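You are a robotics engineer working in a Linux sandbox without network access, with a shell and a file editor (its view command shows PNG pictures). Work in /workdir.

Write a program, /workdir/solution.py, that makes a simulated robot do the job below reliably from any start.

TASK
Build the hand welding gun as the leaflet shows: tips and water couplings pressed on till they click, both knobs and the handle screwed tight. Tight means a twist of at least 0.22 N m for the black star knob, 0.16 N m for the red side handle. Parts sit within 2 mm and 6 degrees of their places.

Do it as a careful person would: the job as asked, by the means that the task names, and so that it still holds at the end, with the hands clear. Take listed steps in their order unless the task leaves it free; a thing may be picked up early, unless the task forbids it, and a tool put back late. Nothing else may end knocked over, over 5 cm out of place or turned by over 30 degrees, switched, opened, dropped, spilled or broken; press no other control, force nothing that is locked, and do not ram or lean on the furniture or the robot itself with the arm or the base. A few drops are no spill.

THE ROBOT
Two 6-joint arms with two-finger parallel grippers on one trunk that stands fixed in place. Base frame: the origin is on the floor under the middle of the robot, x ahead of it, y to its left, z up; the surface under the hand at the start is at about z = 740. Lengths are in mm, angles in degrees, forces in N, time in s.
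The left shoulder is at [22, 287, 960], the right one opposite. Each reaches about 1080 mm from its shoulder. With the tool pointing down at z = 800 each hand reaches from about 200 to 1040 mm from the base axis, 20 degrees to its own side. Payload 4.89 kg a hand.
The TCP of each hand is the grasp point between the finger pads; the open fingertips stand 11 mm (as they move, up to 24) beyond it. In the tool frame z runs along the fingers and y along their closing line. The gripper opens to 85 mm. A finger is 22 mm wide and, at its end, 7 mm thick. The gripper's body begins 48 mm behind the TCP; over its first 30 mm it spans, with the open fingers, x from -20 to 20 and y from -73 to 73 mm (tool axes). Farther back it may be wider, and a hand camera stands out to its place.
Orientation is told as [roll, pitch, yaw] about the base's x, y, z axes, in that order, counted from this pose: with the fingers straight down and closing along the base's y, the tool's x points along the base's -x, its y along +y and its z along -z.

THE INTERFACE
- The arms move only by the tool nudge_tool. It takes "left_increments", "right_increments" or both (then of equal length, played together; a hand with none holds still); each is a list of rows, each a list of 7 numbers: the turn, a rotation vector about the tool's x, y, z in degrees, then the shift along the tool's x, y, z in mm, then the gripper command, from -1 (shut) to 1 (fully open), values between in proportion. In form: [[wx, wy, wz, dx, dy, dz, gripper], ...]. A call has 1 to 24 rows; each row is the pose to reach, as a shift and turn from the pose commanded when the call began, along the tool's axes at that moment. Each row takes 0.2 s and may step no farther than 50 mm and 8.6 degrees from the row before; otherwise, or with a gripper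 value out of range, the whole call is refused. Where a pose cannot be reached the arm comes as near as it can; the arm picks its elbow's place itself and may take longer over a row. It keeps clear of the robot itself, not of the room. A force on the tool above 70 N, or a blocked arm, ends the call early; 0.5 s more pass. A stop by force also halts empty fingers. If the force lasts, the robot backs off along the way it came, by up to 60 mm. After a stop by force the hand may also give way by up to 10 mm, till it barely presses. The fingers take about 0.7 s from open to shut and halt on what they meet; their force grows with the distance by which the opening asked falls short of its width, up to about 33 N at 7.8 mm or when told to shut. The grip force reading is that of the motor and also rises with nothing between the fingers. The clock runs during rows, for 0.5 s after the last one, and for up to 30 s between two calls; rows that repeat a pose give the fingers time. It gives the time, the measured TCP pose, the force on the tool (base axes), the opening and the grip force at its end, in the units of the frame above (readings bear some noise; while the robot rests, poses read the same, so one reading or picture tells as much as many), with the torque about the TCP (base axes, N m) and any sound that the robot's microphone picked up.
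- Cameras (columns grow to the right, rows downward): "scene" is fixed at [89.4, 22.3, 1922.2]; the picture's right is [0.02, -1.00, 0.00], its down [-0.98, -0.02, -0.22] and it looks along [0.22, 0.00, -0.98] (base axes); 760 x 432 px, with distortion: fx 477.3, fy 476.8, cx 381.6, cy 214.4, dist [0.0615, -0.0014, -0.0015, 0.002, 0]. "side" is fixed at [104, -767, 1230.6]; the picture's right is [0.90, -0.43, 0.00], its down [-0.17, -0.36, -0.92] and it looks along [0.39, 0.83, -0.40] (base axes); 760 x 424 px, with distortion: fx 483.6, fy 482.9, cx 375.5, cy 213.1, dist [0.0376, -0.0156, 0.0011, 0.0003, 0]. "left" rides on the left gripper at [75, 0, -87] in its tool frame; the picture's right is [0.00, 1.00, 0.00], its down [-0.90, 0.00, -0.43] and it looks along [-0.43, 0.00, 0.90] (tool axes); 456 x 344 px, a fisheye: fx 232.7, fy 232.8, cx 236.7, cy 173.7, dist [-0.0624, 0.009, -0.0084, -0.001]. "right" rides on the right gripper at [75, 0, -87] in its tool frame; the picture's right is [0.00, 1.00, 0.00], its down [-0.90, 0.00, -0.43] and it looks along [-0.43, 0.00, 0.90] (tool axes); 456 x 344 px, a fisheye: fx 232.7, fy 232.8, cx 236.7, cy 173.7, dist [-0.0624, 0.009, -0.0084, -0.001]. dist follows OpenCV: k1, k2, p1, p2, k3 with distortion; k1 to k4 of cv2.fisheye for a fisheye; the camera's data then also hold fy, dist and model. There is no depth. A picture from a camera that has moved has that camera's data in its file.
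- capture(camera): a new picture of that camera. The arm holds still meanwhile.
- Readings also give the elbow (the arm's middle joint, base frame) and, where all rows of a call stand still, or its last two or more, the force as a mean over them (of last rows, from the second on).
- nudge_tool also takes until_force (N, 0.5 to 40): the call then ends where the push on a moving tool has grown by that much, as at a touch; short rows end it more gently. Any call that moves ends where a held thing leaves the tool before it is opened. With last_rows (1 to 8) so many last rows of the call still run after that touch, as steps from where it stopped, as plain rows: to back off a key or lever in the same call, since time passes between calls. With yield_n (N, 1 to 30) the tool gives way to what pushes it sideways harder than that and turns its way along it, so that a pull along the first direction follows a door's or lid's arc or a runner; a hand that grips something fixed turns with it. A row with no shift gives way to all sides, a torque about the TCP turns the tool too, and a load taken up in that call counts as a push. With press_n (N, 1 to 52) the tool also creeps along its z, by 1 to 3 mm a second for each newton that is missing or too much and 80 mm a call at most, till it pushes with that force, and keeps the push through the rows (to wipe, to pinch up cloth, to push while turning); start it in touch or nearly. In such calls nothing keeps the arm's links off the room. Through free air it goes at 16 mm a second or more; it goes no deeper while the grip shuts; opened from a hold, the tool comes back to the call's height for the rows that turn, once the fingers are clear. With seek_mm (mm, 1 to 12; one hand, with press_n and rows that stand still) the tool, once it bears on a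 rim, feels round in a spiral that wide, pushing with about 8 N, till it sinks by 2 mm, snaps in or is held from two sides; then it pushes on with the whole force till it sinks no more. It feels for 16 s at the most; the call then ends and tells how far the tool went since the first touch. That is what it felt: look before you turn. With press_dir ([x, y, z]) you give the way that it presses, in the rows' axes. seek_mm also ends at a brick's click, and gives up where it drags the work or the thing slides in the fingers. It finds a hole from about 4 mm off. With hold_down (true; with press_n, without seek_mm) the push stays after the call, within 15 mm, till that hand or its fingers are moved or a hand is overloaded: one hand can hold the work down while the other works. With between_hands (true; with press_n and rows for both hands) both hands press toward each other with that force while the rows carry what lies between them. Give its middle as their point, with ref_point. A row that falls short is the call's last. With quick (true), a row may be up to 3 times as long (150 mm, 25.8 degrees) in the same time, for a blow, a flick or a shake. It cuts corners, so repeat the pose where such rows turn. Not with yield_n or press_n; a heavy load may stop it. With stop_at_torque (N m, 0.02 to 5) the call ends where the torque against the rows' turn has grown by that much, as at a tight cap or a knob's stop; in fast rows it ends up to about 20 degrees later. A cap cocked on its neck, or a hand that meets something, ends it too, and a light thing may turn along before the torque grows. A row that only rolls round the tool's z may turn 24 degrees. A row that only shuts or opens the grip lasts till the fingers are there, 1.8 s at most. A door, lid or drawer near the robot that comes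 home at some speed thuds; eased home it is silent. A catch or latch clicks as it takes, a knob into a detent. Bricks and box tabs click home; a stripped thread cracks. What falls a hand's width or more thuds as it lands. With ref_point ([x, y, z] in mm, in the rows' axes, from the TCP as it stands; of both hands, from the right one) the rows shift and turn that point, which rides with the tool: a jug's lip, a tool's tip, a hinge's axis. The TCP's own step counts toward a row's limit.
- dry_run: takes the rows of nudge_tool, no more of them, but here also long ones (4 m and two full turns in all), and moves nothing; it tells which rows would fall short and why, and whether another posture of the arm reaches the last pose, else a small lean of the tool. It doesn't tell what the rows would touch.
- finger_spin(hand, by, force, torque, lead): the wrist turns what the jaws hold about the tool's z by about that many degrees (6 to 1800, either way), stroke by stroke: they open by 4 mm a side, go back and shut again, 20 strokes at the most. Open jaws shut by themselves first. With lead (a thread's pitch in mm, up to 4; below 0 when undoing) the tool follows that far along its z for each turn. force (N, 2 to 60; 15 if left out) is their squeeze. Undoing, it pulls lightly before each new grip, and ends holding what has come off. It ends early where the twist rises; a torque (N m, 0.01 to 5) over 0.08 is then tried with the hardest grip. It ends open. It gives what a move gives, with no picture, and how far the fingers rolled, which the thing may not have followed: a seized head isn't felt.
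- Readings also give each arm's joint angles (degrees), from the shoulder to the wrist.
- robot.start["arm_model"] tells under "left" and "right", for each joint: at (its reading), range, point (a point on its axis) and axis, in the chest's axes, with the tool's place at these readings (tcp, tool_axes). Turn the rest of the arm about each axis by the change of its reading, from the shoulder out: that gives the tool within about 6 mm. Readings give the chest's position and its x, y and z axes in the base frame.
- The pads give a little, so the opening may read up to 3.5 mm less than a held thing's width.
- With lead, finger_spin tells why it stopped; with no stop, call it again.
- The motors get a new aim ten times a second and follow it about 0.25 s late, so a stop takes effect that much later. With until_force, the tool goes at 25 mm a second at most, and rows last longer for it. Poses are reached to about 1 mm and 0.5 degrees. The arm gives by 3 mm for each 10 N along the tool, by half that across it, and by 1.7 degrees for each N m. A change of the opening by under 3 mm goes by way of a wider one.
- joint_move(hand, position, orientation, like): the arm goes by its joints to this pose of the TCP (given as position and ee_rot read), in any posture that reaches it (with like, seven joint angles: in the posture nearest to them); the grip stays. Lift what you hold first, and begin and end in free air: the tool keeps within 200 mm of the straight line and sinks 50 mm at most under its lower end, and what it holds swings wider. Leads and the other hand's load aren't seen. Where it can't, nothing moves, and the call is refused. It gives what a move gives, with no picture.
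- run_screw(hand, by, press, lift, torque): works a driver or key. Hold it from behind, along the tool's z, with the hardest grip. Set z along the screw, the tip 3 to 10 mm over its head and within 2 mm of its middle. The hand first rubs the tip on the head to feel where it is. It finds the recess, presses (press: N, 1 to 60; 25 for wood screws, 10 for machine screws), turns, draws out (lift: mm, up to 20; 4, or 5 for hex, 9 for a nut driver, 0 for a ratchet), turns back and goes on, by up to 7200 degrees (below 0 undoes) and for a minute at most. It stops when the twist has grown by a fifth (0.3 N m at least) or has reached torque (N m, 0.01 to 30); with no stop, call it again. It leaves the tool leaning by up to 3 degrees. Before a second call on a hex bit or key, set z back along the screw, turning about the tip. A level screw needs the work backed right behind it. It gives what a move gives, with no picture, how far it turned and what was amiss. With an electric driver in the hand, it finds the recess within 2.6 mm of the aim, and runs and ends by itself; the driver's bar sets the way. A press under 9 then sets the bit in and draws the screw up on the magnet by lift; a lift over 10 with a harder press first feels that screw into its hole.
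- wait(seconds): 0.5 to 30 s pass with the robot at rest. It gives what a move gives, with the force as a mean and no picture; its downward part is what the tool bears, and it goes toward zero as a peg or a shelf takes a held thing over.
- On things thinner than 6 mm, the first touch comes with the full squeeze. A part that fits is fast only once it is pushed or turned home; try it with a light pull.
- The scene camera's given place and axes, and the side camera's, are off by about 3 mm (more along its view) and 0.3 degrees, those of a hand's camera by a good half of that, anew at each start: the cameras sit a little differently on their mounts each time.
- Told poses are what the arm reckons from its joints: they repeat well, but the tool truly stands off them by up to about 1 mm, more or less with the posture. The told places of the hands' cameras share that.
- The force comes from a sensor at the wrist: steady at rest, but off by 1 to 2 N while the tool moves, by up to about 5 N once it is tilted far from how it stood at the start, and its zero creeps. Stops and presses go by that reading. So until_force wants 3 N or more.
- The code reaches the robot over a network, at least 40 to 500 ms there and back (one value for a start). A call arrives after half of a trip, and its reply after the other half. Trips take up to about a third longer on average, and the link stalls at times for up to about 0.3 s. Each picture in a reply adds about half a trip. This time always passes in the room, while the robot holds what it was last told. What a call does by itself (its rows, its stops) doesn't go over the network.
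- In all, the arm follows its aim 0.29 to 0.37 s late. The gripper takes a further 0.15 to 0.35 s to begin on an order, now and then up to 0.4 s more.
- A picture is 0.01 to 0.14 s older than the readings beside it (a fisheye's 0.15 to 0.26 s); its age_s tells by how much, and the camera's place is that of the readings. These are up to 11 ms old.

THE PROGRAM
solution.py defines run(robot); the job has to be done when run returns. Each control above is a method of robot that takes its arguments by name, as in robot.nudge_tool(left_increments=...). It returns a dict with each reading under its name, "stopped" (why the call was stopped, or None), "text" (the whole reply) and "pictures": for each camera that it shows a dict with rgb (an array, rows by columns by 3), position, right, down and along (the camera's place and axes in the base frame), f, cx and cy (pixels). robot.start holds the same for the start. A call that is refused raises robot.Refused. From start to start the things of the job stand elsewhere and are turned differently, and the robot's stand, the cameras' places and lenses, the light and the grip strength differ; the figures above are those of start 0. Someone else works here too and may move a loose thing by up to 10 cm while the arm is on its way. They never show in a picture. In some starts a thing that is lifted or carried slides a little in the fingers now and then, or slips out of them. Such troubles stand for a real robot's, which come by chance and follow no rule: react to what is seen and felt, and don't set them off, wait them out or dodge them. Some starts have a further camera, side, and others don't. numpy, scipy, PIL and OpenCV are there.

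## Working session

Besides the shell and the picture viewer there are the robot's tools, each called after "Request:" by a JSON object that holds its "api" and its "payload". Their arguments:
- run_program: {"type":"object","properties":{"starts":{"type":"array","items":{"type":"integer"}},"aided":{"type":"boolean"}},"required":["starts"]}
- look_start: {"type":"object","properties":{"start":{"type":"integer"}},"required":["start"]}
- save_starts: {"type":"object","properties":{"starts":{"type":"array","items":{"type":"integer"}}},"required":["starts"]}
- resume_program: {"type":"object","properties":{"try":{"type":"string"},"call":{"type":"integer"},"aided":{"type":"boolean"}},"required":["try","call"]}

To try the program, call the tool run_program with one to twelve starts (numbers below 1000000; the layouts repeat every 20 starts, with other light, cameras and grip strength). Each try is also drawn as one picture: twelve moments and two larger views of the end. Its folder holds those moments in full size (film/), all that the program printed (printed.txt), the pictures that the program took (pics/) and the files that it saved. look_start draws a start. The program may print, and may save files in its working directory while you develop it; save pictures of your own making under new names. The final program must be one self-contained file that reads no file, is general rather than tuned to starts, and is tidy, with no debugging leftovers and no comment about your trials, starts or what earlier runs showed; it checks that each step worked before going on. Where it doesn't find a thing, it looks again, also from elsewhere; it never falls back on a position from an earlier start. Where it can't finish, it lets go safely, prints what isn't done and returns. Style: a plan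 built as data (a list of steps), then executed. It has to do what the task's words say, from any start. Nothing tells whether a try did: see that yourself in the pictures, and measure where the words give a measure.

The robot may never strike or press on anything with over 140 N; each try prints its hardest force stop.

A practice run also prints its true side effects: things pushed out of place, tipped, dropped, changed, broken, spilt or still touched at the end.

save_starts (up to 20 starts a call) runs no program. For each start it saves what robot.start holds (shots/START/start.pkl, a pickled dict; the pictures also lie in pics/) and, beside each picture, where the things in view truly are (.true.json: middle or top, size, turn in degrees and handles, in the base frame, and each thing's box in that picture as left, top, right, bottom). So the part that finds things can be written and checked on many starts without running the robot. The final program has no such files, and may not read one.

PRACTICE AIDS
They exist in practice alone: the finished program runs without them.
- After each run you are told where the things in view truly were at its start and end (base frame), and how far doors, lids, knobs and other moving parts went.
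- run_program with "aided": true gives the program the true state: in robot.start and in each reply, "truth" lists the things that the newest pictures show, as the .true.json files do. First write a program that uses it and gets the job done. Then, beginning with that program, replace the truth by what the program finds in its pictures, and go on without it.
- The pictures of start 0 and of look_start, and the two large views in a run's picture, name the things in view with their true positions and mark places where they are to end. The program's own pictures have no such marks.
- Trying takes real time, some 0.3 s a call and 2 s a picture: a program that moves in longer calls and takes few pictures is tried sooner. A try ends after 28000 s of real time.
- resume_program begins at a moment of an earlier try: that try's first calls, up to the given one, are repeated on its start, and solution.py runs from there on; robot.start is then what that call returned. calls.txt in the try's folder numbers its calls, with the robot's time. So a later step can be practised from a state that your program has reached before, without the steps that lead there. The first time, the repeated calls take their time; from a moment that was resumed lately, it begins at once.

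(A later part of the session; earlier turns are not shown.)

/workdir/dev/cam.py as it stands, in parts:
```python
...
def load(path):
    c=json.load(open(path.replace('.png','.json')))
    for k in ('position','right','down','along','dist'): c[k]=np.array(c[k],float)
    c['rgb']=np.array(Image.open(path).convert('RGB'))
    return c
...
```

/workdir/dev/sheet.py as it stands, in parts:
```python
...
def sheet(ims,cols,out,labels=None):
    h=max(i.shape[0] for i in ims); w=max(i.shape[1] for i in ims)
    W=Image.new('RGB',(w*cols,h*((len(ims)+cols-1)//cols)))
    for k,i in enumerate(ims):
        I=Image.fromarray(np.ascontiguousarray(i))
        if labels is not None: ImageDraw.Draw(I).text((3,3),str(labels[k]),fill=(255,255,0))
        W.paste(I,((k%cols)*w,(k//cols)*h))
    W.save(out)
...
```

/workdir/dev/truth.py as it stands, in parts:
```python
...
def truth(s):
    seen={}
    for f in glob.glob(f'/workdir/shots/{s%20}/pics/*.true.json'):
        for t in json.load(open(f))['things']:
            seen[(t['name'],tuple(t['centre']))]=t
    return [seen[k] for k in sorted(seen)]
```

```bash
cd /workdir && cat src/f_arm.py dev/mk.sh dev/debug.py dev/e1.py dev/truth.py dev/mont.py dev/sheet.py
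```

```text
# ------------------------------------------------------------------ one arm

POINTING_DOWN = np.diag([-1.0, 1.0, -1.0])
FULLY_OPEN = 85.0


class Trouble(Exception):
    """A step did not go as it should."""


def hand_at(position, yaw=0.0, pitch=0.0):
    """A tool pose; with a positive pitch the fingers lean toward the camera."""
    return pose(position, turn((0, 0, yaw)) @ turn((0, pitch, 0)) @ POINTING_DOWN)


class Arm:
    def __init__(self, robot, side):
        self.robot, self.side = robot, side
        self.mount = np.eye(4)          # correction of the camera's told place
        self.asked = FULLY_OPEN         # opening last asked for
        self._take(robot.start)
        model = robot.start["arm_model"][side]
        chest = pose(robot.start["chest position"], np.array(robot.start["chest axes"], float).T)
        self.used = [k for k, axis in enumerate(model["axis"]) if np.any(axis)]
        self.home = np.array(model["at"], float)[self.used]
        self.axes = unit(np.array(model["axis"], float)[self.used] @ chest[:3, :3].T)
        self.anchors = apply(chest, np.array(model["point"], float)[self.used])
        self.home_tool = self.tool
        self.limits = np.array(model["range"], float)[self.used] + (6, -6)
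        self.limits[2] += (12, -1)

    def _take(self, reply):
        side = self.side
        rotation = Rotation.from_euler("xyz", reply[side + "_ee_rot"], degrees=True).as_matrix()
        self.tool = pose(reply[side + "_position"], rotation @ POINTING_DOWN)
        self.force = np.array(reply[side + "_ft_force"], float)
        self.torque = np.array(reply[side + "_wrist_torque"], float)
        self.opening = float(reply[side + "_gripper_width"])
        self.joints = np.array(reply[side + "_joint angles"], float)
        self.stopped, self.text = reply.get("stopped"), reply.get("text", "")
        return reply

    @property
    def position(self):
        return self.tool[:3, 3].copy()

    def forward(self, joints):
        """The tool's pose at these joint angles, and how it moves with each."""
        frame, axes, anchors = np.eye(4), [], []
        rotations = turn(self.axes * (joints - self.home)[:, None])
        for axis, anchor, rotation in zip(self.axes, self.anchors, rotations):
            axes.append(frame[:3, :3] @ axis)
            anchors.append(apply(frame, anchor))
            frame = frame @ pose(anchor - rotation @ anchor, rotation)
        frame = frame @ self.home_tool
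        return frame, np.c_[np.radians(np.cross(axes, frame[:3, 3] - np.array(anchors))), axes].T

    def solve(self, target):
        """Joint angles for a tool pose, in the posture of the start; None if it is out of reach."""
        def bearing(frame):
            out = frame[:3, 3] - self.anchors[0]
            return np.degrees(np.arctan2(out[1], out[0]))

        swing = bearing(target) - bearing(self.home_tool)
        spin = yaw_of(target @ inverse(self.home_tool)) - swing
        joints = self.home + (swing * self.axes[0, 2], 0, 0, 0, 0, spin * self.axes[5, 2])
        for _ in range(30):
            frame, jacobian = self.forward(joints)
            miss = np.r_[target[:3, 3] - frame[:3, 3], turn_of(target @ inverse(frame))]
            if np.abs(miss).max() < 0.3:
                joints[5] = wrap(joints[5])
                inside = np.all((joints > self.limits[:, 0]) & (joints < self.limits[:, 1]))
                return joints if inside else None
            change = np.linalg.solve(jacobian.T @ jacobian + 1e-4 * np.eye(6), jacobian.T @ miss)
            joints = joints + change * min(1.0, 20 / np.abs(change).max())
        return None

    def way_to(self, target, start=None, stride=40.0, twist=7.5):
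        """Poses on the straight line to target, turning the way that the wrist's range allows."""
        start = self.tool if start is None else start
        spin = yaw_of(target @ inverse(start))
        if abs(spin) > 5:
            first, last = self.solve(start), self.solve(target)
            if first is not None and last is not None:
                needed = (last - first)[[0, 5]] @ self.axes[[0, 5], 2]
                spin += 360 * round((needed - spin) / 360)
        lean = turn_of(turn((0, 0, -spin)) @ target[:3, :3] @ start[:3, :3].T)
        shift = target[:3, 3] - start[:3, 3]
        count = int(max(np.linalg.norm(shift) / stride, (abs(spin) + np.linalg.norm(lean)) / twist)) + 1
        return [pose(start[:3, 3] + t * shift, turn((0, 0, t * spin)) @ turn(t * lean) @ start[:3, :3])
                for t in np.arange(1, count + 1) / count]

    def play(self, poses, opening=None, **options):
        """Runs through tool poses, counted from where the tool is measured to be."""
        if opening is not None:
            self.asked = float(np.clip(opening, 0, FULLY_OPEN))
        grip = 2 * self.asked / FULLY_OPEN - 1
        for first in range(0, len(poses), 22):
            back = inverse(self.tool)
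            rows = [[*map(float, turn_of(back @ p)), *map(float, (back @ p)[:3, 3]), grip]
                    for p in poses[first:first + 22]]
            self._take(self.robot.nudge_tool(**{self.side + "_increments": rows}, **options))
            if self.stopped:
                break

    def move(self, target, opening=None, stride=40.0, **options):
        self.play(self.way_to(target, stride=stride) + [target], opening, **options)

    def grip(self, opening):
        self.play([self.tool], opening)

    def look(self):
        picture = self.robot.capture(camera=self.side)["pictures"][self.side]
        return View(picture, self.tool, self.opening, self.mount)
#!/bin/bash
# mk.sh [experiment.py] : build solution.py with debugging
cd /workdir; cat src/[a-y]_*.py dev/debug.py ${1:-src/z_main.py} > solution.py; python3 -m py_compile solution.py


# ---- development only
import pickle as _pk, os as _os
_LOG = open('log.txt', 'w')
np.set_printoptions(precision=2, suppress=True, linewidth=200)
def log(*a):
    print(*a, file=_LOG, flush=True)
_N = [0]
_take0 = Arm._take
def _take1(self, reply):
    r = _take0(self, reply)
    _N[0] += 1
    extra = [l for l in self.text.split('\n') if not l.startswith(('time_s', 'left_', 'right_', 'chest', 'left joints', 'right joints'))]
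    log(f"  #{getattr(self.robot,'_n',0)} t={reply.get('time_s')} {self.side[0]} p={self.position} r={reply[self.side+'_ee_rot']} F={self.force} T={self.torque} w={self.opening} g={reply[self.side+'_gripper_force']}", *extra)
    return r
Arm._take = _take1
_look0 = Arm.look
_V = [0]
def _look1(self):
    v = _look0(self)
    _os.makedirs('views', exist_ok=True)
    d = dict(v.__dict__); d['rgb'] = v.rgb.astype(np.uint8); d.pop('clear'); d['side'] = self.side
    d = {k: x for k, x in d.items() if not k.startswith('_')}
    _pk.dump(d, open(f'views/{_V[0]:03d}.pkl', 'wb'))
    log(f'  view {_V[0]}'); v.number = _V[0]
    _V[0] += 1
    return v
Arm.look = _look1
def run(robot):
    L,R=Arm(robot,'left'),Arm(robot,'right')
    R.move(hand_at((400,-650,1050)))
    G=flat(495.8,170.1,740,-90); jig=jig_shape()
    L.move(hand_at((480,210,950)))
    # fine motion
    L.move(hand_at((600,100,800)))
    for k in range(6):
        L._take(robot.nudge_tool(left_increments=[[0,0,0,0.2,0,0,1]]*2))
    for k in range(4):
        L._take(robot.nudge_tool(left_increments=[[0,0,0,0,0,0,1]]*2))
    T=hand_at((603,103,795),20)
    log('converge')
    for k in range(5): L.move(T)
    r=robot.dry_run(left_increments=[[0,0,0,350,-300,0,1]]); log(r['text'],r.keys())
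    r=robot.dry_run(left_increments=[[0,0,0,50,0,0,1]]); log(r['text'],r.keys())
    for w in (85,40,20,0):
        log('opening',w); L.move(hand_at((600,100,775)),w); L.grip(w); L.look()
        L.move(hand_at((600,100,745)),stride=2,until_force=4)
        L._take(robot.wait(seconds=1))
    L.move(hand_at((600,100,900)),85)
    for arm in (L,R):
        arm.move(hand_at((480,210,950)))
        views=[]
        for yaw,pitch in ((0,0),(80,10),(120,-10),(-40,20),(-80,0),(-120,10)):
            cam=turn((0,0,yaw))@[15+pitch*3,0,0]
            T=hand_at(apply(G,(-55,-58,150))+cam,yaw,pitch); log('ik',arm.solve(T))
            arm.move(T); log(arm.joints); views.append(arm.look())
        n,s=adjust(jig,views,lambda v,n: inverse(v.told@step(n[:6]))@G@step(n[6:]),(2,2,2,.3,.3,.3,5,5,1,0,0,3),(6,5,4,3,2,1.5,1.5))
        log('calib',n,s)
        for v in views:
            v.remount(step(n[:6])); P,s=fit(jig,G@step(n[6:]),[v],(2,2,2,0,0,1),(2,1.5)); log(P[:3,3],yaw_of(P),s)
        arm.move(hand_at((400,650 if arm is L else -650,1050)))
import json,glob
def truth(s):
    seen={}
    for f in glob.glob(f'/workdir/shots/{s%20}/pics/*.true.json'):
        for t in json.load(open(f))['things']:
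            seen[(t['name'],tuple(t['centre']))]=t
    return [seen[k] for k in sorted(seen)]
import sys
from PIL import Image, ImageDraw
# usage: mont.py out cols scale files...
out,cols,sc=sys.argv[1],int(sys.argv[2]),float(sys.argv[3]); fs=sys.argv[4:]
ims=[Image.open(f).convert('RGB') for f in fs]
ims=[i.resize((int(i.width*sc),int(i.height*sc)),Image.BICUBIC) for i in ims]
w=max(i.width for i in ims);h=max(i.height for i in ims)
W=Image.new('RGB',(w*cols,h*((len(ims)+cols-1)//cols)))
for k,i in enumerate(ims):
    ImageDraw.Draw(i).text((3,3),'/'.join(fs[k].split('/')[-3:]),fill=(255,255,0))
    W.paste(i,((k%cols)*w,(k//cols)*h))
W.save(out)
import sys; sys.path.insert(0,'/workdir/dev')
from cam import *
from PIL import ImageDraw
def sheet(ims,cols,out,labels=None):
    h=max(i.shape[0] for i in ims); w=max(i.shape[1] for i in ims)
    W=Image.new('RGB',(w*cols,h*((len(ims)+cols-1)//cols)))
    for k,i in enumerate(ims):
        I=Image.fromarray(np.ascontiguousarray(i))
        if labels is not None: ImageDraw.Draw(I).text((3,3),str(labels[k]),fill=(255,255,0))
        W.paste(I,((k%cols)*w,(k//cols)*h))
    W.save(out)
def pin(c,T,w,h,res,up=None):
    """virtual pinhole view centred on T, res mm/px at T"""
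    T=np.array(T,float); d=T-c['position']; d/=np.linalg.norm(d)
    if up is None: up=np.array([0,0,1.]) if abs(d[2])<0.93 else np.array([1.,0,0])
    r=np.cross(d,up); r/=np.linalg.norm(r); dn=np.cross(d,r)
    return warp(c,T-r*w/2*res-dn*h/2*res,r,dn,w,h,res)
def grid(c,o,eu,ev,wmm,hmm,res,step=10,lab=(0,1)):
    o=np.array(o,float);eu=np.array(eu,float);ev=np.array(ev,float)
    im=np.ascontiguousarray(warp(c,o,eu,ev,int(wmm/res),int(hmm/res),res)); I=im.copy()
    for k in np.arange(0,wmm,step):
        cv2.line(I,(int(k/res),0),(int(k/res),im.shape[0]),(0,255,255),1)
    for k in np.arange(0,hmm,step):
        cv2.line(I,(0,int(k/res)),(im.shape[1],int(k/res)),(0,255,255),1)
    I=cv2.addWeighted(I,0.22,im,0.78,0)
    for k in np.arange(0,wmm,step*2): cv2.putText(I,'%d'%round((o+eu*k)[lab[0]]),(int(k/res)+1,10),0,0.35,(255,255,0))
    for k in np.arange(0,hmm,step*2): cv2.putText(I,'%d'%round((o+ev*k)[lab[1]]),(0,int(k/res)+4),0,0.35,(255,255,0))
    return I
```

```bash
cd /workdir && ls runs/002_start0 runs/002_start0/pics runs/004_start0 start0/pics && cat dev/cam.py dev/fw2.py dev/fitp2.py dev/fw.py && python3 -c "
import sys; sys.path.insert(0,'dev')
from truth import *
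for t in truth(0): print(t)
"
```

```text
runs/002_start0:
calls.txt
film
film.png
pics
printed.txt
solution.py

runs/002_start0/pics:
000_left.json
000_left.png
000_right.json
000_right.png
000_scene.json
000_scene.png
000_side.json
000_side.png
002_left.json
002_left.png
006_left.json
006_left.png
008_left.json
008_left.png
010_left.json
010_left.png
013_left.json
013_left.png
015_left.json
015_left.png
017_left.json
017_left.png
020_left.json
020_left.png
022_left.json
022_left.png
024_left.json
024_left.png
027_left.json
027_left.png
029_left.json
029_left.png
031_left.json
031_left.png
034_left.json
034_left.png
036_left.json
036_left.png
038_left.json
038_left.png
042_left.json
042_left.png
044_left.json
044_left.png
047_left.json
047_left.png
049_left.json
049_left.png
051_left.json
051_left.png
054_left.json
054_left.png
056_left.json
056_left.png
058_left.json
058_left.png
061_left.json
061_left.png
063_left.json
063_left.png
065_left.json
065_left.png
068_left.json
068_left.png
070_left.json
070_left.png

runs/004_start0:
calls.txt
film
film.png
log.txt
pics
printed.txt
solution.py
views

start0/pics:
000_left.json
000_left.png
000_right.json
000_right.png
000_scene.json
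000_scene.png
000_side.json
000_side.png
import numpy as np, cv2, json, pickle
from PIL import Image
def load(path):
    c=json.load(open(path.replace('.png','.json')))
    for k in ('position','right','down','along','dist'): c[k]=np.array(c[k],float)
    c['rgb']=np.array(Image.open(path).convert('RGB'))
    return c
def Rc(c): return np.array([c['right'],c['down'],c['along']],float)
def proj(c,P):
    P=np.asarray(P,float); q=(P-c['position'])@Rc(c).T
    x,y,z=q[...,0],q[...,1],q[...,2]; d=c['dist']
    if c['model']=='fisheye':
        r=np.hypot(x,y)+1e-12; t=np.arctan2(r,z); t2=t*t
        td=t*(1+t2*(d[0]+t2*(d[1]+t2*(d[2]+t2*d[3]))))
        u,v=x/r*td,y/r*td
    else:
        x=x/z;y=y/z;r2=x*x+y*y;k=1+r2*(d[0]+r2*(d[1]+r2*d[4]))
        u=x*k+2*d[2]*x*y+d[3]*(r2+2*x*x); v=y*k+d[2]*(r2+2*y*y)+2*d[3]*x*y
    return np.stack([u*c['f']+c['cx'],v*c['fy']+c['cy']],-1)
def ray(c,uv):
    uv=np.asarray(uv,float); u=(uv[...,0]-c['cx'])/c['f']; v=(uv[...,1]-c['cy'])/c['fy']; d=c['dist']
    if c['model']=='fisheye':
        td=np.hypot(u,v)+1e-12; t=td.copy()
        for _ in range(15):
            t2=t*t; t=td/(1+t2*(d[0]+t2*(d[1]+t2*(d[2]+t2*d[3]))))
        q=np.stack([u/td*np.sin(t),v/td*np.sin(t),np.cos(t)],-1)
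    else:
        x,y=u.copy(),v.copy()
        for _ in range(15):
            r2=x*x+y*y;k=1+r2*(d[0]+r2*(d[1]+r2*d[4]))
            x,y=(u-2*d[2]*x*y-d[3]*(r2+2*x*x))/k,(v-d[2]*(r2+2*y*y)-2*d[3]*x*y)/k
        q=np.stack([x,y,np.ones_like(x)],-1); q/=np.linalg.norm(q,axis=-1,keepdims=True)
    return q@Rc(c)
def onz(c,uv,z):
    r=ray(c,uv); return c['position']+r*((z-c['position'][2])/r[...,2])[...,None]
def tri(obs):
    A=np.zeros((3,3));b=np.zeros(3)
    for c,uv in obs:
        r=ray(c,uv);M=np.eye(3)-np.outer(r,r);A+=M;b+=M@c['position']
    return np.linalg.solve(A,b)
def warp(c,o,eu,ev,w,h,res):
    U,V=np.meshgrid(np.arange(w)*res,np.arange(h)*res)
    P=np.asarray(o,float)+U[...,None]*np.asarray(eu,float)+V[...,None]*np.asarray(ev,float)
    uv=proj(c,P).astype(np.float32)
    return cv2.remap(c['rgb'],uv[...,0],uv[...,1],cv2.INTER_CUBIC)
from fw import cproj,campose,measure,usable,overlay,sheet,pickle
exec(open('/workdir/src/a_head.py').read()); exec(open('/workdir/src/b_shape.py').read())
import fw
class S2(Shape):
    def edges(s,eye):
        P,T=Shape.edges(s,eye); s.tags=np.array(['']*len(P)); return P,T
    def hidden(s,P,eye): return s.hides(P,eye)
def NS(p): return type('o',(),p)
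def dimfit(build,par,views,x,y,yaw,sched=(5,4,3,2,2,1.5,1.5),fixed=(),z=0,freez=False):
    par=dict(par,X=x,Y=y,W=yaw,Z=z); CP=[c['C'] if 'C' in c else campose(c) for c in views]
    fr=lambda p,i:(CP[i],flat(p['X'],p['Y'],740+p['Z'],p['W']))
    par,obs=fw.genfit(build,par,['X','Y','W'],views,fr,sched[:3],verbose=False)
    par,obs=fw.genfit(build,par,[k for k in par if k not in fixed and (k!='Z' or freez)],views,fr,sched[3:],{k:2 for k in par})
    print({k:round(float(v),2) for k,v in par.items()})
    return [overlay(c,o,3) for c,o in zip(views,obs) if o is not None]
from fitparts import V
from fw2 import *
ims=[]
def long(p):
    p=NS(p); s=S2()
    for k in (1,-1):
        s.line([(p.x0+1,k*p.w),(-p.hx,k*p.w),(-5,k*p.hy)],p.h); s.line([(5,k*p.hy),(p.hx,k*p.w),(p.x1-1,k*p.w)],p.h)
    for x in (p.x0,p.x1): s.line([(x,-8),(x,8)],p.h)
    s.solid(rectangle(p.x0,p.x1,-p.w,p.w),0,p.h)
    s.ring((0,0,p.h),p.b); s.ring((p.e,0,p.h),p.er,count=16); s.post(p.s,0,p.sr,p.h,34,samples=5)
    s.rod((p.t,-10,8),(p.t,-17,8),p.t1); s.rod((p.t,-17,8),(p.t,-24,8),p.t2)
    return s
ims+=dimfit(long,dict(x0=-94,x1=130,w=9,hx=21,hy=14.8,h=16,b=9.6,e=-83,er=4.6,s=41,sr=3.85,t=115,t1=7,t2=5.5),V[21:24],288+0.8,561+18.6,-75)[:1]
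def short(p):
    p=NS(p); s=S2(); s.block(p.x0,p.x1,-p.w,p.w,0,p.h,2)
    s.ring((0,0,p.h),p.er,count=16); s.ring((p.e,0,p.h),p.er,count=16)
    s.rod((p.t,10,8),(p.t,17,8),p.t1); s.rod((p.t,17,8),(p.t,p.t3,8),p.t2,'e')
    return s
ims+=dimfit(short,dict(x0=-66,x1=115,w=9,h=16,e=-50,er=4.6,t=100,t1=7,t2=5.5,t3=25),V[24:26],431,538.5,-99)[:1]
def cyl(p):
    p=NS(p); s=S2()
    s.post(p.e,0,p.r,12,p.h,'e',p.b,0); s.ring((-p.e,0,p.h),p.b,count=16); s.line([(-50,p.r2)]+arc(-p.e,0,p.r2,90,270,9)+[(-50,-p.r2)],p.h)
    s.rod((-34,0,17),(22,0,17),p.tr,samples=12); s.rod((38,0,17),(54,0,17),p.rr)
    for x in (p.c0,p.c1):
        s.solid(rectangle(x-p.cw,x+p.cw,-17,17),0,34); s.post(x,0,p.pr,34,p.ph,'e',samples=0)
        for k in (1,-1): s.line([(x-3,k*p.cy),(x+3,k*p.cy)],p.cz,2)
    return s
ims+=dimfit(cyl,dict(e=65,r=10,r2=10.5,h=22,b=4.7,tr=15,rr=3.5,c0=-42,c1=30,cw=7,cy=17,cz=30,pr=4.3,ph=39),V[28:32],461.7,681.1,11,fixed=('cw',))[2:4]
def shunt(p):
    p=NS(p); s=S2()
    for k in (1,-1):
        s.block(p.x0,p.x1,k*p.e-p.w,k*p.e+p.w,0,p.h,1.5); s.ring((0,k*p.e,p.h),p.b,count=16)
    for r in (p.r0,p.r1): s.line(arc(p.c,0,r,-80,80,25),p.h2)
    return s
ims+=dimfit(shunt,dict(x0=-11,x1=16,e=28.5,w=10,h=14,b=4.7,c=16,r0=24.3,r1=32.5,h2=13),V[32:36],635,556.3,-136)[:2]
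sheet([cv2.resize(i,None,fx=min(1,800/i.shape[1],330/i.shape[0]),fy=min(1,800/i.shape[1],330/i.shape[0]),interpolation=cv2.INTER_AREA) for i in ims],2,'/workdir/t.png')
exec(open('/workdir/src/a_head.py').read())
import pickle, sys
sys.path.insert(0,'/workdir/dev')
from sheet import sheet
def circle(x,y,r,n=None):
    n=n or max(12,int(r*3)); a=np.arange(n)*2*np.pi/n
    return np.stack([x+r*np.cos(a),y+r*np.sin(a)],1)
def rect(x0,x1,y0,y1): return np.array([[x0,y0],[x1,y0],[x1,y1],[x0,y1]],float)
class Shape:
    def __init__(s): s.P=[];s.T=[];s.posts=[];s.solids=[];s.tag=[]
    def line(s,a,b,z,n=None,tag=''):
        a=np.array([*a,z],float);b=np.array([*b,z],float)
        n=n or max(2,int(np.linalg.norm(b-a)/4+0.3137)); t=(np.arange(n)+.5)/n
        s.P.append(a+t[:,None]*(b-a)); s.T.append(np.tile(unit(b-a),(n,1))); s.tag+=[tag]*n
    def ring(s,x,y,r,z,n=20,a0=0,a1=360,tag=''):
        a=np.radians(a0+(np.arange(n)+.5)/n*(a1-a0)); c,si=np.cos(a),np.sin(a)
        s.P.append(np.stack([x+r*c,y+r*si,z+0*a],1)); s.T.append(np.stack([-si,c,0*a],1)); s.tag+=[tag]*n
    def solid(s,poly,z0,z1):
        e=np.roll(poly,-1,0)-poly; n=unit(np.stack([e[:,1],-e[:,0]],1)); d=(n*poly).sum(1)-0.7
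        s.solids.append((np.vstack([np.c_[n,0*d],[0,0,1],[0,0,-1]]),np.r_[d,z1-0.7,-z0-0.3]))
    def box(s,x0,x1,y0,y1,z0,z1,cut=1,sides='0123',tag=''):
        p=rect(x0,x1,y0,y1); s.solid(p,z0,z1)
        for k in sides:
            a,b=p[int(k)],p[(int(k)+1)%4]; u=unit(b-a)*cut; s.line(a+u,b-u,z1,tag=tag)
    def post(s,x,y,r,z0,z1,top=True,bore=0,n=6,tag=''):
        s.solid(circle(x,y,r,12),z0,z1)
        if n: s.posts.append((x,y,r,z0+1.5,z1-1.5,n,tag))
        if top: s.ring(x,y,r,z1,tag=tag)
        if bore: s.ring(x,y,bore,z1,16,tag=tag)
    def edges(s,eye):
        P=list(s.P);T=list(s.T); tags=list(s.tag)
        for x,y,r,z0,z1,n,tag in s.posts:
            d=eye[:2]-[x,y]; L=np.linalg.norm(d); a=np.arctan2(d[1],d[0]); b=np.arccos(min(1,r/L))
            for sg in (1,-1):
                P.append(np.stack([np.full(n,x+r*np.cos(a+sg*b)),np.full(n,y+r*np.sin(a+sg*b)),np.linspace(z0,z1,n)],1)); T.append(np.tile(UP,(n,1))); tags+=[tag]*n
        s.tags=np.array(tags)
        return np.vstack(P),np.vstack(T)
    def hidden(s,P,eye):
        out=np.zeros(len(P),bool); D=eye-P
        for N,d in s.solids:
            a=d-P@N.T; b=D@N.T; b=np.where(np.abs(b)<1e-9,1e-9,b); t=a/b
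            out|=np.maximum(np.where(b<0,t,0).max(1),0)<np.minimum(np.where(b>0,t,1).min(1),1)
        return out
def cproj(c,q):
    x,y,z=q[...,0],q[...,1],q[...,2]; d=c['dist']
    r=np.hypot(x,y)+1e-12; t=np.arctan2(r,z); t2=t*t
    td=t*(1+t2*(d[0]+t2*(d[1]+t2*(d[2]+t2*d[3]))))
    return np.stack([x/r*td*c['f']+c['cx'],y/r*td*c['fy']+c['cy']],-1)
def campose(c):
    R=np.array([c['right'],c['down'],c['along']],float).T
    return pose(c['position'],Rotation.from_matrix(R).as_matrix())
def measure(c,uv,nrm,reach):
    img=c.setdefault('f32',c['rgb'].astype(np.float32))
    s=np.arange(-reach-1.5,reach+1.51,0.5); tg=np.stack([-nrm[:,1],nrm[:,0]],1); prof=0
    for k in (-1,0,1):
        q=(uv[:,None]+k*tg[:,None]+s[None,:,None]*nrm[:,None]).astype(np.float32)
        prof=prof+cv2.remap(img,q[...,0],q[...,1],cv2.INTER_CUBIC)/3
    g=np.linalg.norm(prof[:,3:]-prof[:,:-3],axis=2)/1.5; s=(s[3:]+s[:-3])/2
    pk=(g[:,1:-1]>=g[:,2:])&(g[:,1:-1]>g[:,:-2])
    sc=np.where(pk,g[:,1:-1]**.7*np.exp(-0.5*(s[1:-1]/(0.7*reach))**2),0); k=sc.argmax(1)+1; i=np.arange(len(uv))
    a,b,cc=g[i,k-1],g[i,k],g[i,k+1]; off=s[k]+0.25*(a-cc)/np.minimum(a-2*b+cc,-1e-6)
    w=np.where(sc.max(1)>0,b**2/(b**2+15**2),0)
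    return np.where(w>0,off,0),w
def usable(c,uv):
    u,v=uv[:,0],uv[:,1]
    ok=(u>6)&(u<449)&(v>5)&(np.hypot(u-c['cx'],v-c['cy'])<222)
    return ok&((v<198)|((np.abs(u-c['cx'])<62)&(v<285)))
def genfit(build,par,free,views,frames,sched=(8,6,4,3,2,2,1.5),prior=None,skip=(),verbose=True):
    """build(par)->Shape; frames(par,i)-> (camera pose, object pose) of view i"""
    par=dict(par); p0=dict(par)
    for reach in sched:
        sh=build(par); obs=[]
        for i,c in enumerate(views):
            C,O=frames(par,i); M=inverse(C)@O; eye=inverse(M)[:3,3]
            P,T=sh.edges(eye); uv=cproj(c,apply(M,P)); t=cproj(c,apply(M,P+T*.1))-uv
            ok=usable(c,uv)&~sh.hidden(P,eye)&(np.abs((unit(eye-P)*T).sum(1))<0.95)&~np.isin(sh.tags,skip)
            t=unit(t); n=np.stack([t[:,1],-t[:,0]],1)
            if ok.sum()==0: obs.append(None); continue
            off,w=measure(c,uv[ok],n[ok],reach)
            obs.append((ok,uv[ok]+off[:,None]*n[ok],n[ok],w,uv[ok],sh.tags[ok]))
        def res(par):
            sh=build(par); out=[]
            for i,c in enumerate(views):
                if obs[i] is None: continue
                C,O=frames(par,i); M=inverse(C)@O; P,T=sh.edges(inverse(M)[:3,3]); ok,q,n=obs[i][:3]
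                out.append(((cproj(c,apply(M,P[ok]))-q)*n).sum(1))
            return np.concatenate(out)
        w0=np.concatenate([o[3] for o in obs if o is not None]); r=res(par); J=[]
        for k in free:
            q=dict(par); q[k]+=1e-4
            try: J.append((res(q)-r)*1e4)
            except IndexError: q[k]-=2e-4; J.append((r-res(q))*1e4)
        J=np.array(J).T; d=np.zeros(len(free)); lam=np.array([(0.3/(prior or {}).get(k,10))**2 for k in free]); cur=np.array([par[k]-p0[k] for k in free])
        for it in range(6):
            e=r+J@d; w=w0/(1+(e/(0.25*reach))**2)
            H=J.T@(J*w[:,None])+np.diag(lam); d=-np.linalg.solve(H,J.T@(w*r)+lam*cur)
        for k,x in zip(free,d): par[k]+=x
    e=r+J@d
    if verbose:
        tags=np.concatenate([o[5] for o in obs if o is not None])
        print('rms',np.sqrt((w*e*e).sum()/w.sum()).round(3),{str(t):(int((tags==t).sum()),round(float(np.median(np.abs(e[tags==t]))),2)) for t in np.unique(tags)})
    return par,obs
def overlay(c,o,sc=3,box=None):
    im=cv2.resize(c['rgb'],None,fx=sc,fy=sc,interpolation=cv2.INTER_CUBIC)
    if o is not None:
        for p in o[4]: cv2.circle(im,tuple(np.round((p+.5)*sc*8-4).astype(int)),9,(0,255,0),-1,cv2.LINE_AA,3)
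        if box is None:
            lo=np.maximum(o[4].min(0)-10,0);hi=o[4].max(0)+10; box=[int(x*sc) for x in (lo[0],lo[1],hi[0],hi[1])]
    return im[box[1]:box[3],box[0]:box[2]] if box else im
{'name': 'air cylinder', 'centre': [461.0, 681.0, 759.0], 'size': [34.0, 152.0, 39.0], 'yaw': -79.0, 'tilt': 0, 'foot_top_z': [740.0, 779.0], 'box': [430, 69, 461, 138]}
{'name': 'black star knob', 'centre': [307.0, -220.0, 751.0], 'size': [35.0, 32.0, 22.0], 'yaw': -140.0, 'tilt': 0, 'foot_top_z': [740.0, 762.0], 'box': [56, 14, 80, 39]}
{'name': 'clevis pin', 'centre': [482.0, 31.0, 758.0], 'size': [18.0, 18.0, 36.0], 'yaw': -167.0, 'tilt': 0, 'foot_top_z': [740.0, 776.0], 'box': [163, 77, 177, 90]}
{'name': 'clevis pin', 'centre': [599.0, 198.0, 758.0], 'size': [18.0, 18.0, 36.0], 'yaw': -19.0, 'tilt': 0, 'foot_top_z': [740.0, 776.0], 'box': [264, 142, 275, 154]}
{'name': 'copper gun tip', 'centre': [285.0, 87.0, 756.0], 'size': [16.0, 16.0, 23.0], 'yaw': -90.0, 'tilt': 90, 'foot_top_z': [747.0, 765.0], 'box': [200, -26, 211, -14]}
{'name': 'copper gun tip', 'centre': [285.0, 131.0, 756.0], 'size': [16.0, 16.0, 23.0], 'yaw': -90.0, 'tilt': 90, 'foot_top_z': [747.0, 765.0], 'box': [227, -28, 236, -15]}
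{'name': 'copper shunt', 'centre': [621.0, 543.0, 747.0], 'size': [60.0, 77.0, 14.0], 'yaw': -136.0, 'tilt': 0, 'foot_top_z': [740.0, 754.0], 'box': [395, 147, 420, 179]}
{'name': 'flanged bush', 'centre': [261.0, 3.0, 750.0], 'size': [30.0, 30.0, 21.0], 'yaw': -161.0, 'tilt': 0, 'foot_top_z': [740.0, 761.0], 'box': [150, -30, 173, -12]}
{'name': 'long copper arm', 'centre': [288.0, 561.0, 760.0], 'size': [224.0, 40.0, 42.0], 'yaw': -75.0, 'tilt': 90, 'foot_top_z': [740.0, 780.0], 'box': [372, -7, 456, 68]}
{'name': 'nylon spacer', 'centre': [275.0, 330.0, 753.0], 'size': [22.0, 22.0, 26.0], 'yaw': 104.0, 'tilt': 0, 'foot_top_z': [740.0, 766.0], 'box': [327, -20, 351, 0]}
{'name': 'nylon spacer', 'centre': [324.0, -66.0, 753.0], 'size': [22.0, 22.0, 26.0], 'yaw': 175.0, 'tilt': 0, 'foot_top_z': [740.0, 766.0], 'box': [113, 2, 136, 21]}
{'name': 'nylon spacer', 'centre': [382.0, -113.0, 753.0], 'size': [22.0, 22.0, 26.0], 'yaw': -148.0, 'tilt': 0, 'foot_top_z': [740.0, 766.0], 'box': [93, 35, 113, 53]}
{'name': 'short copper arm', 'centre': [435.0, 513.0, 748.0], 'size': [181.0, 16.0, 35.0], 'yaw': -99.0, 'tilt': 90, 'foot_top_z': [740.0, 756.0], 'box': [377, 55, 435, 97]}
{'name': 'steel collar', 'centre': [326.0, -276.0, 746.0], 'size': [20.0, 20.0, 12.0], 'yaw': 78.0, 'tilt': 0, 'foot_top_z': [740.0, 752.0], 'box': [47, 34, 61, 50]}
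{'name': 'steel collar', 'centre': [453.0, -7.0, 746.0], 'size': [20.0, 20.0, 12.0], 'yaw': -77.0, 'tilt': 0, 'foot_top_z': [740.0, 752.0], 'box': [146, 62, 161, 76]}
{'name': 'yellow side plate', 'centre': [451.0, -250.0, 758.0], 'size': [106.0, 140.0, 37.0], 'yaw': 17.0, 'tilt': 0, 'foot_top_z': [740.0, 777.0], 'box': [35, 63, 91, 118]}
```

View /workdir/start0/pics/000_scene.png

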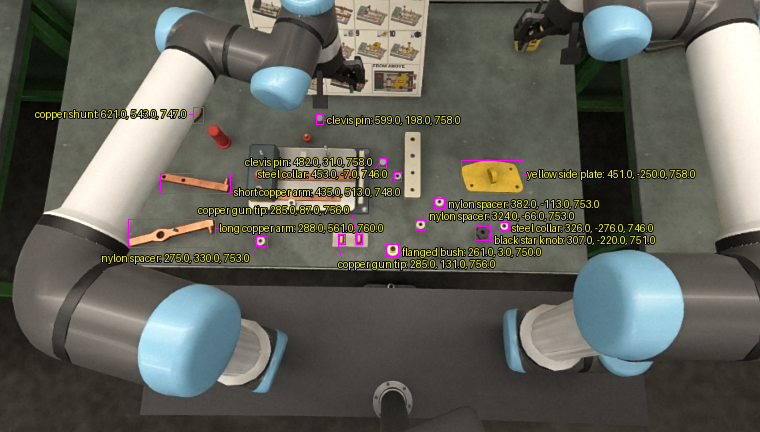

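View /workdir/start0/pics/000_left.png

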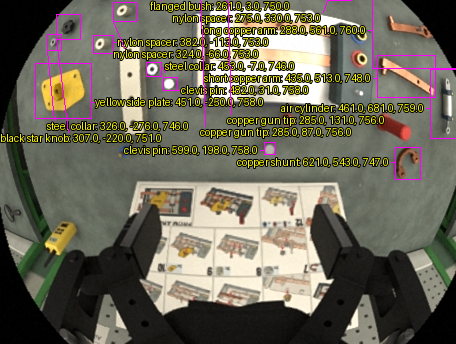

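```bash
cd /workdir && cat dev/leaf.py; cat dev/base.py | head -60; ls runs/003_start0/pics | head -5; python3 -c "
import pickle
V=pickle.load(open('dev/views0.pkl','rb'))
print(type(V),len(V),V[0].keys())
import sys; sys.path.insert(0,'dev')
from sheet import *
sheet([V[i]['rgb'] for i in (0,3,6,9,12,15,18,20,36)],3,'t.png')
"
```

```text
import sys; sys.path.insert(0,'dev')
from cam import *
import glob
fs=sorted(glob.glob('runs/002_start0/pics/*_left.png'))[2:17]
fs[5:10]=fs[5:10][::-1]
cs=[load(f) for f in fs]
up=np.array([0.463,0,0.886]); n=np.array([-0.886,0,0.463]); o=np.array([680.,0,740])
def pan(c,y,v,w=104,h=92,res=0.2):
    return warp(c,o+up*v+[0,y,0],[0,-1,0],-up,int(w/res),int(h/res),res)
A=[pan(cs[1],312,275),pan(cs[2],240,275),pan(cs[2],170,275),pan(cs[3],95,275),pan(cs[4],20,275),pan(cs[6],312,180)]
Image.fromarray(np.vstack([np.hstack(A[:3]),np.hstack(A[3:])])).save('t.png')
A=[pan(cs[7],240,180),pan(cs[7],170,180),pan(cs[8],95,180),pan(cs[9],20,180),pan(cs[11],312,92),pan(cs[12],240,92)]
Image.fromarray(np.vstack([np.hstack(A[:3]),np.hstack(A[3:])])).save('t2.png')
A=[pan(cs[12],160,92,110,92,0.14),pan(cs[14],45,92,130,92,0.14)]
Image.fromarray(np.hstack(A)).save('t3.png')
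import numpy as np, cv2, pickle, time, os
from scipy.spatial.transform import Rotation as Rot
R0=np.diag([-1.,1.,-1.])
def rot(rpy): return Rot.from_euler('xyz',rpy,degrees=True).as_matrix()@R0
class Bot:
    def __init__(s,robot):
        s.r=robot; s.last=robot.start; s.g={'left':1.,'right':1.}
    def pose(s,h): return np.array(s.last[h+'_position'],float),rot(s.last[h+'_ee_rot'])
    def rows(s,h,p,R,step=45,astep=8,n=None):
        p0,Ra=s.pose(h); d=Ra.T@(np.array(p,float)-p0); w=Rot.from_matrix(Ra.T@R).as_rotvec(degrees=True)
        n=n or max(1,int(np.ceil(max(np.linalg.norm(d)/step,np.linalg.norm(w)/astep))))
        return [[*map(float,w*k/n),*map(float,d*k/n),s.g[h]] for k in range(1,n+1)]
    def go(s,h,p,R=None,g=None,step=45,hold=1,**kw):
        if R is None: R=s.pose(h)[1]
        elif np.ndim(R)==1: R=rot(R)
        if g is not None: s.g[h]=g
        while True:
            r=s.rows(h,p,R,step)
            more=len(r)+hold>24
            r=r[:22] if more else r+[r[-1]]*hold
            s.last=s.r.nudge_tool(**{h+'_increments':r},**kw)
            if s.last['stopped']: print('STOP',s.last['stopped']); break
            if not more: break
        q,Rq=s.pose(h)
        print(h,'t',s.last['time_s'],'to',np.round(p,1),'err',np.round(q-p,2),np.round(Rot.from_matrix(Rq@R.T).as_rotvec(degrees=True),2),'F',s.last[h+'_ft_force'],'w',s.last[h+'_gripper_width'],'J',s.last[h+'_joint angles'])
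        return s.last
    def cap(s,c):
        r=s.r.capture(camera=c); return r['pictures'][c]
    def look(s,h,T,dist,yaw,tilt,off=0,zmin=790,safe=900):
        """camera at dist from T, view direction tilt from vertical, target off degrees above the optical axis"""
        R=rot([0,-(tilt+off-25.5),yaw])
        a=np.radians([tilt,yaw]); d=np.array([np.sin(a[0])*np.cos(a[1]),np.sin(a[0])*np.sin(a[1]),-np.cos(a[0])])
        while True:
            p=np.array(T,float)-d*dist-R@np.array([75,0,-87.])
            if p[2]>=zmin: break
            dist+=2
        q,Rq=s.pose(h)
        if q[2]<safe and np.linalg.norm(q[:2]-p[:2])+Rot.from_matrix(Rq.T@R).magnitude()*50>5: s.go(h,[q[0],q[1],safe],Rq,hold=0)
        if p[2]<safe: s.go(h,[p[0],p[1],safe],R,hold=0)
        s.go(h,p,R,hold=2)
        return s.cap(h)
000_left.json
000_left.png
000_right.json
000_right.png
000_scene.json
<class 'list'> 65 dict_keys(['position', 'right', 'down', 'along', 'f', 'cx', 'cy', 'fy', 'dist', 'model', 'age_s', 'rgb', 'name', 'h', 'pose', 'args'])
```

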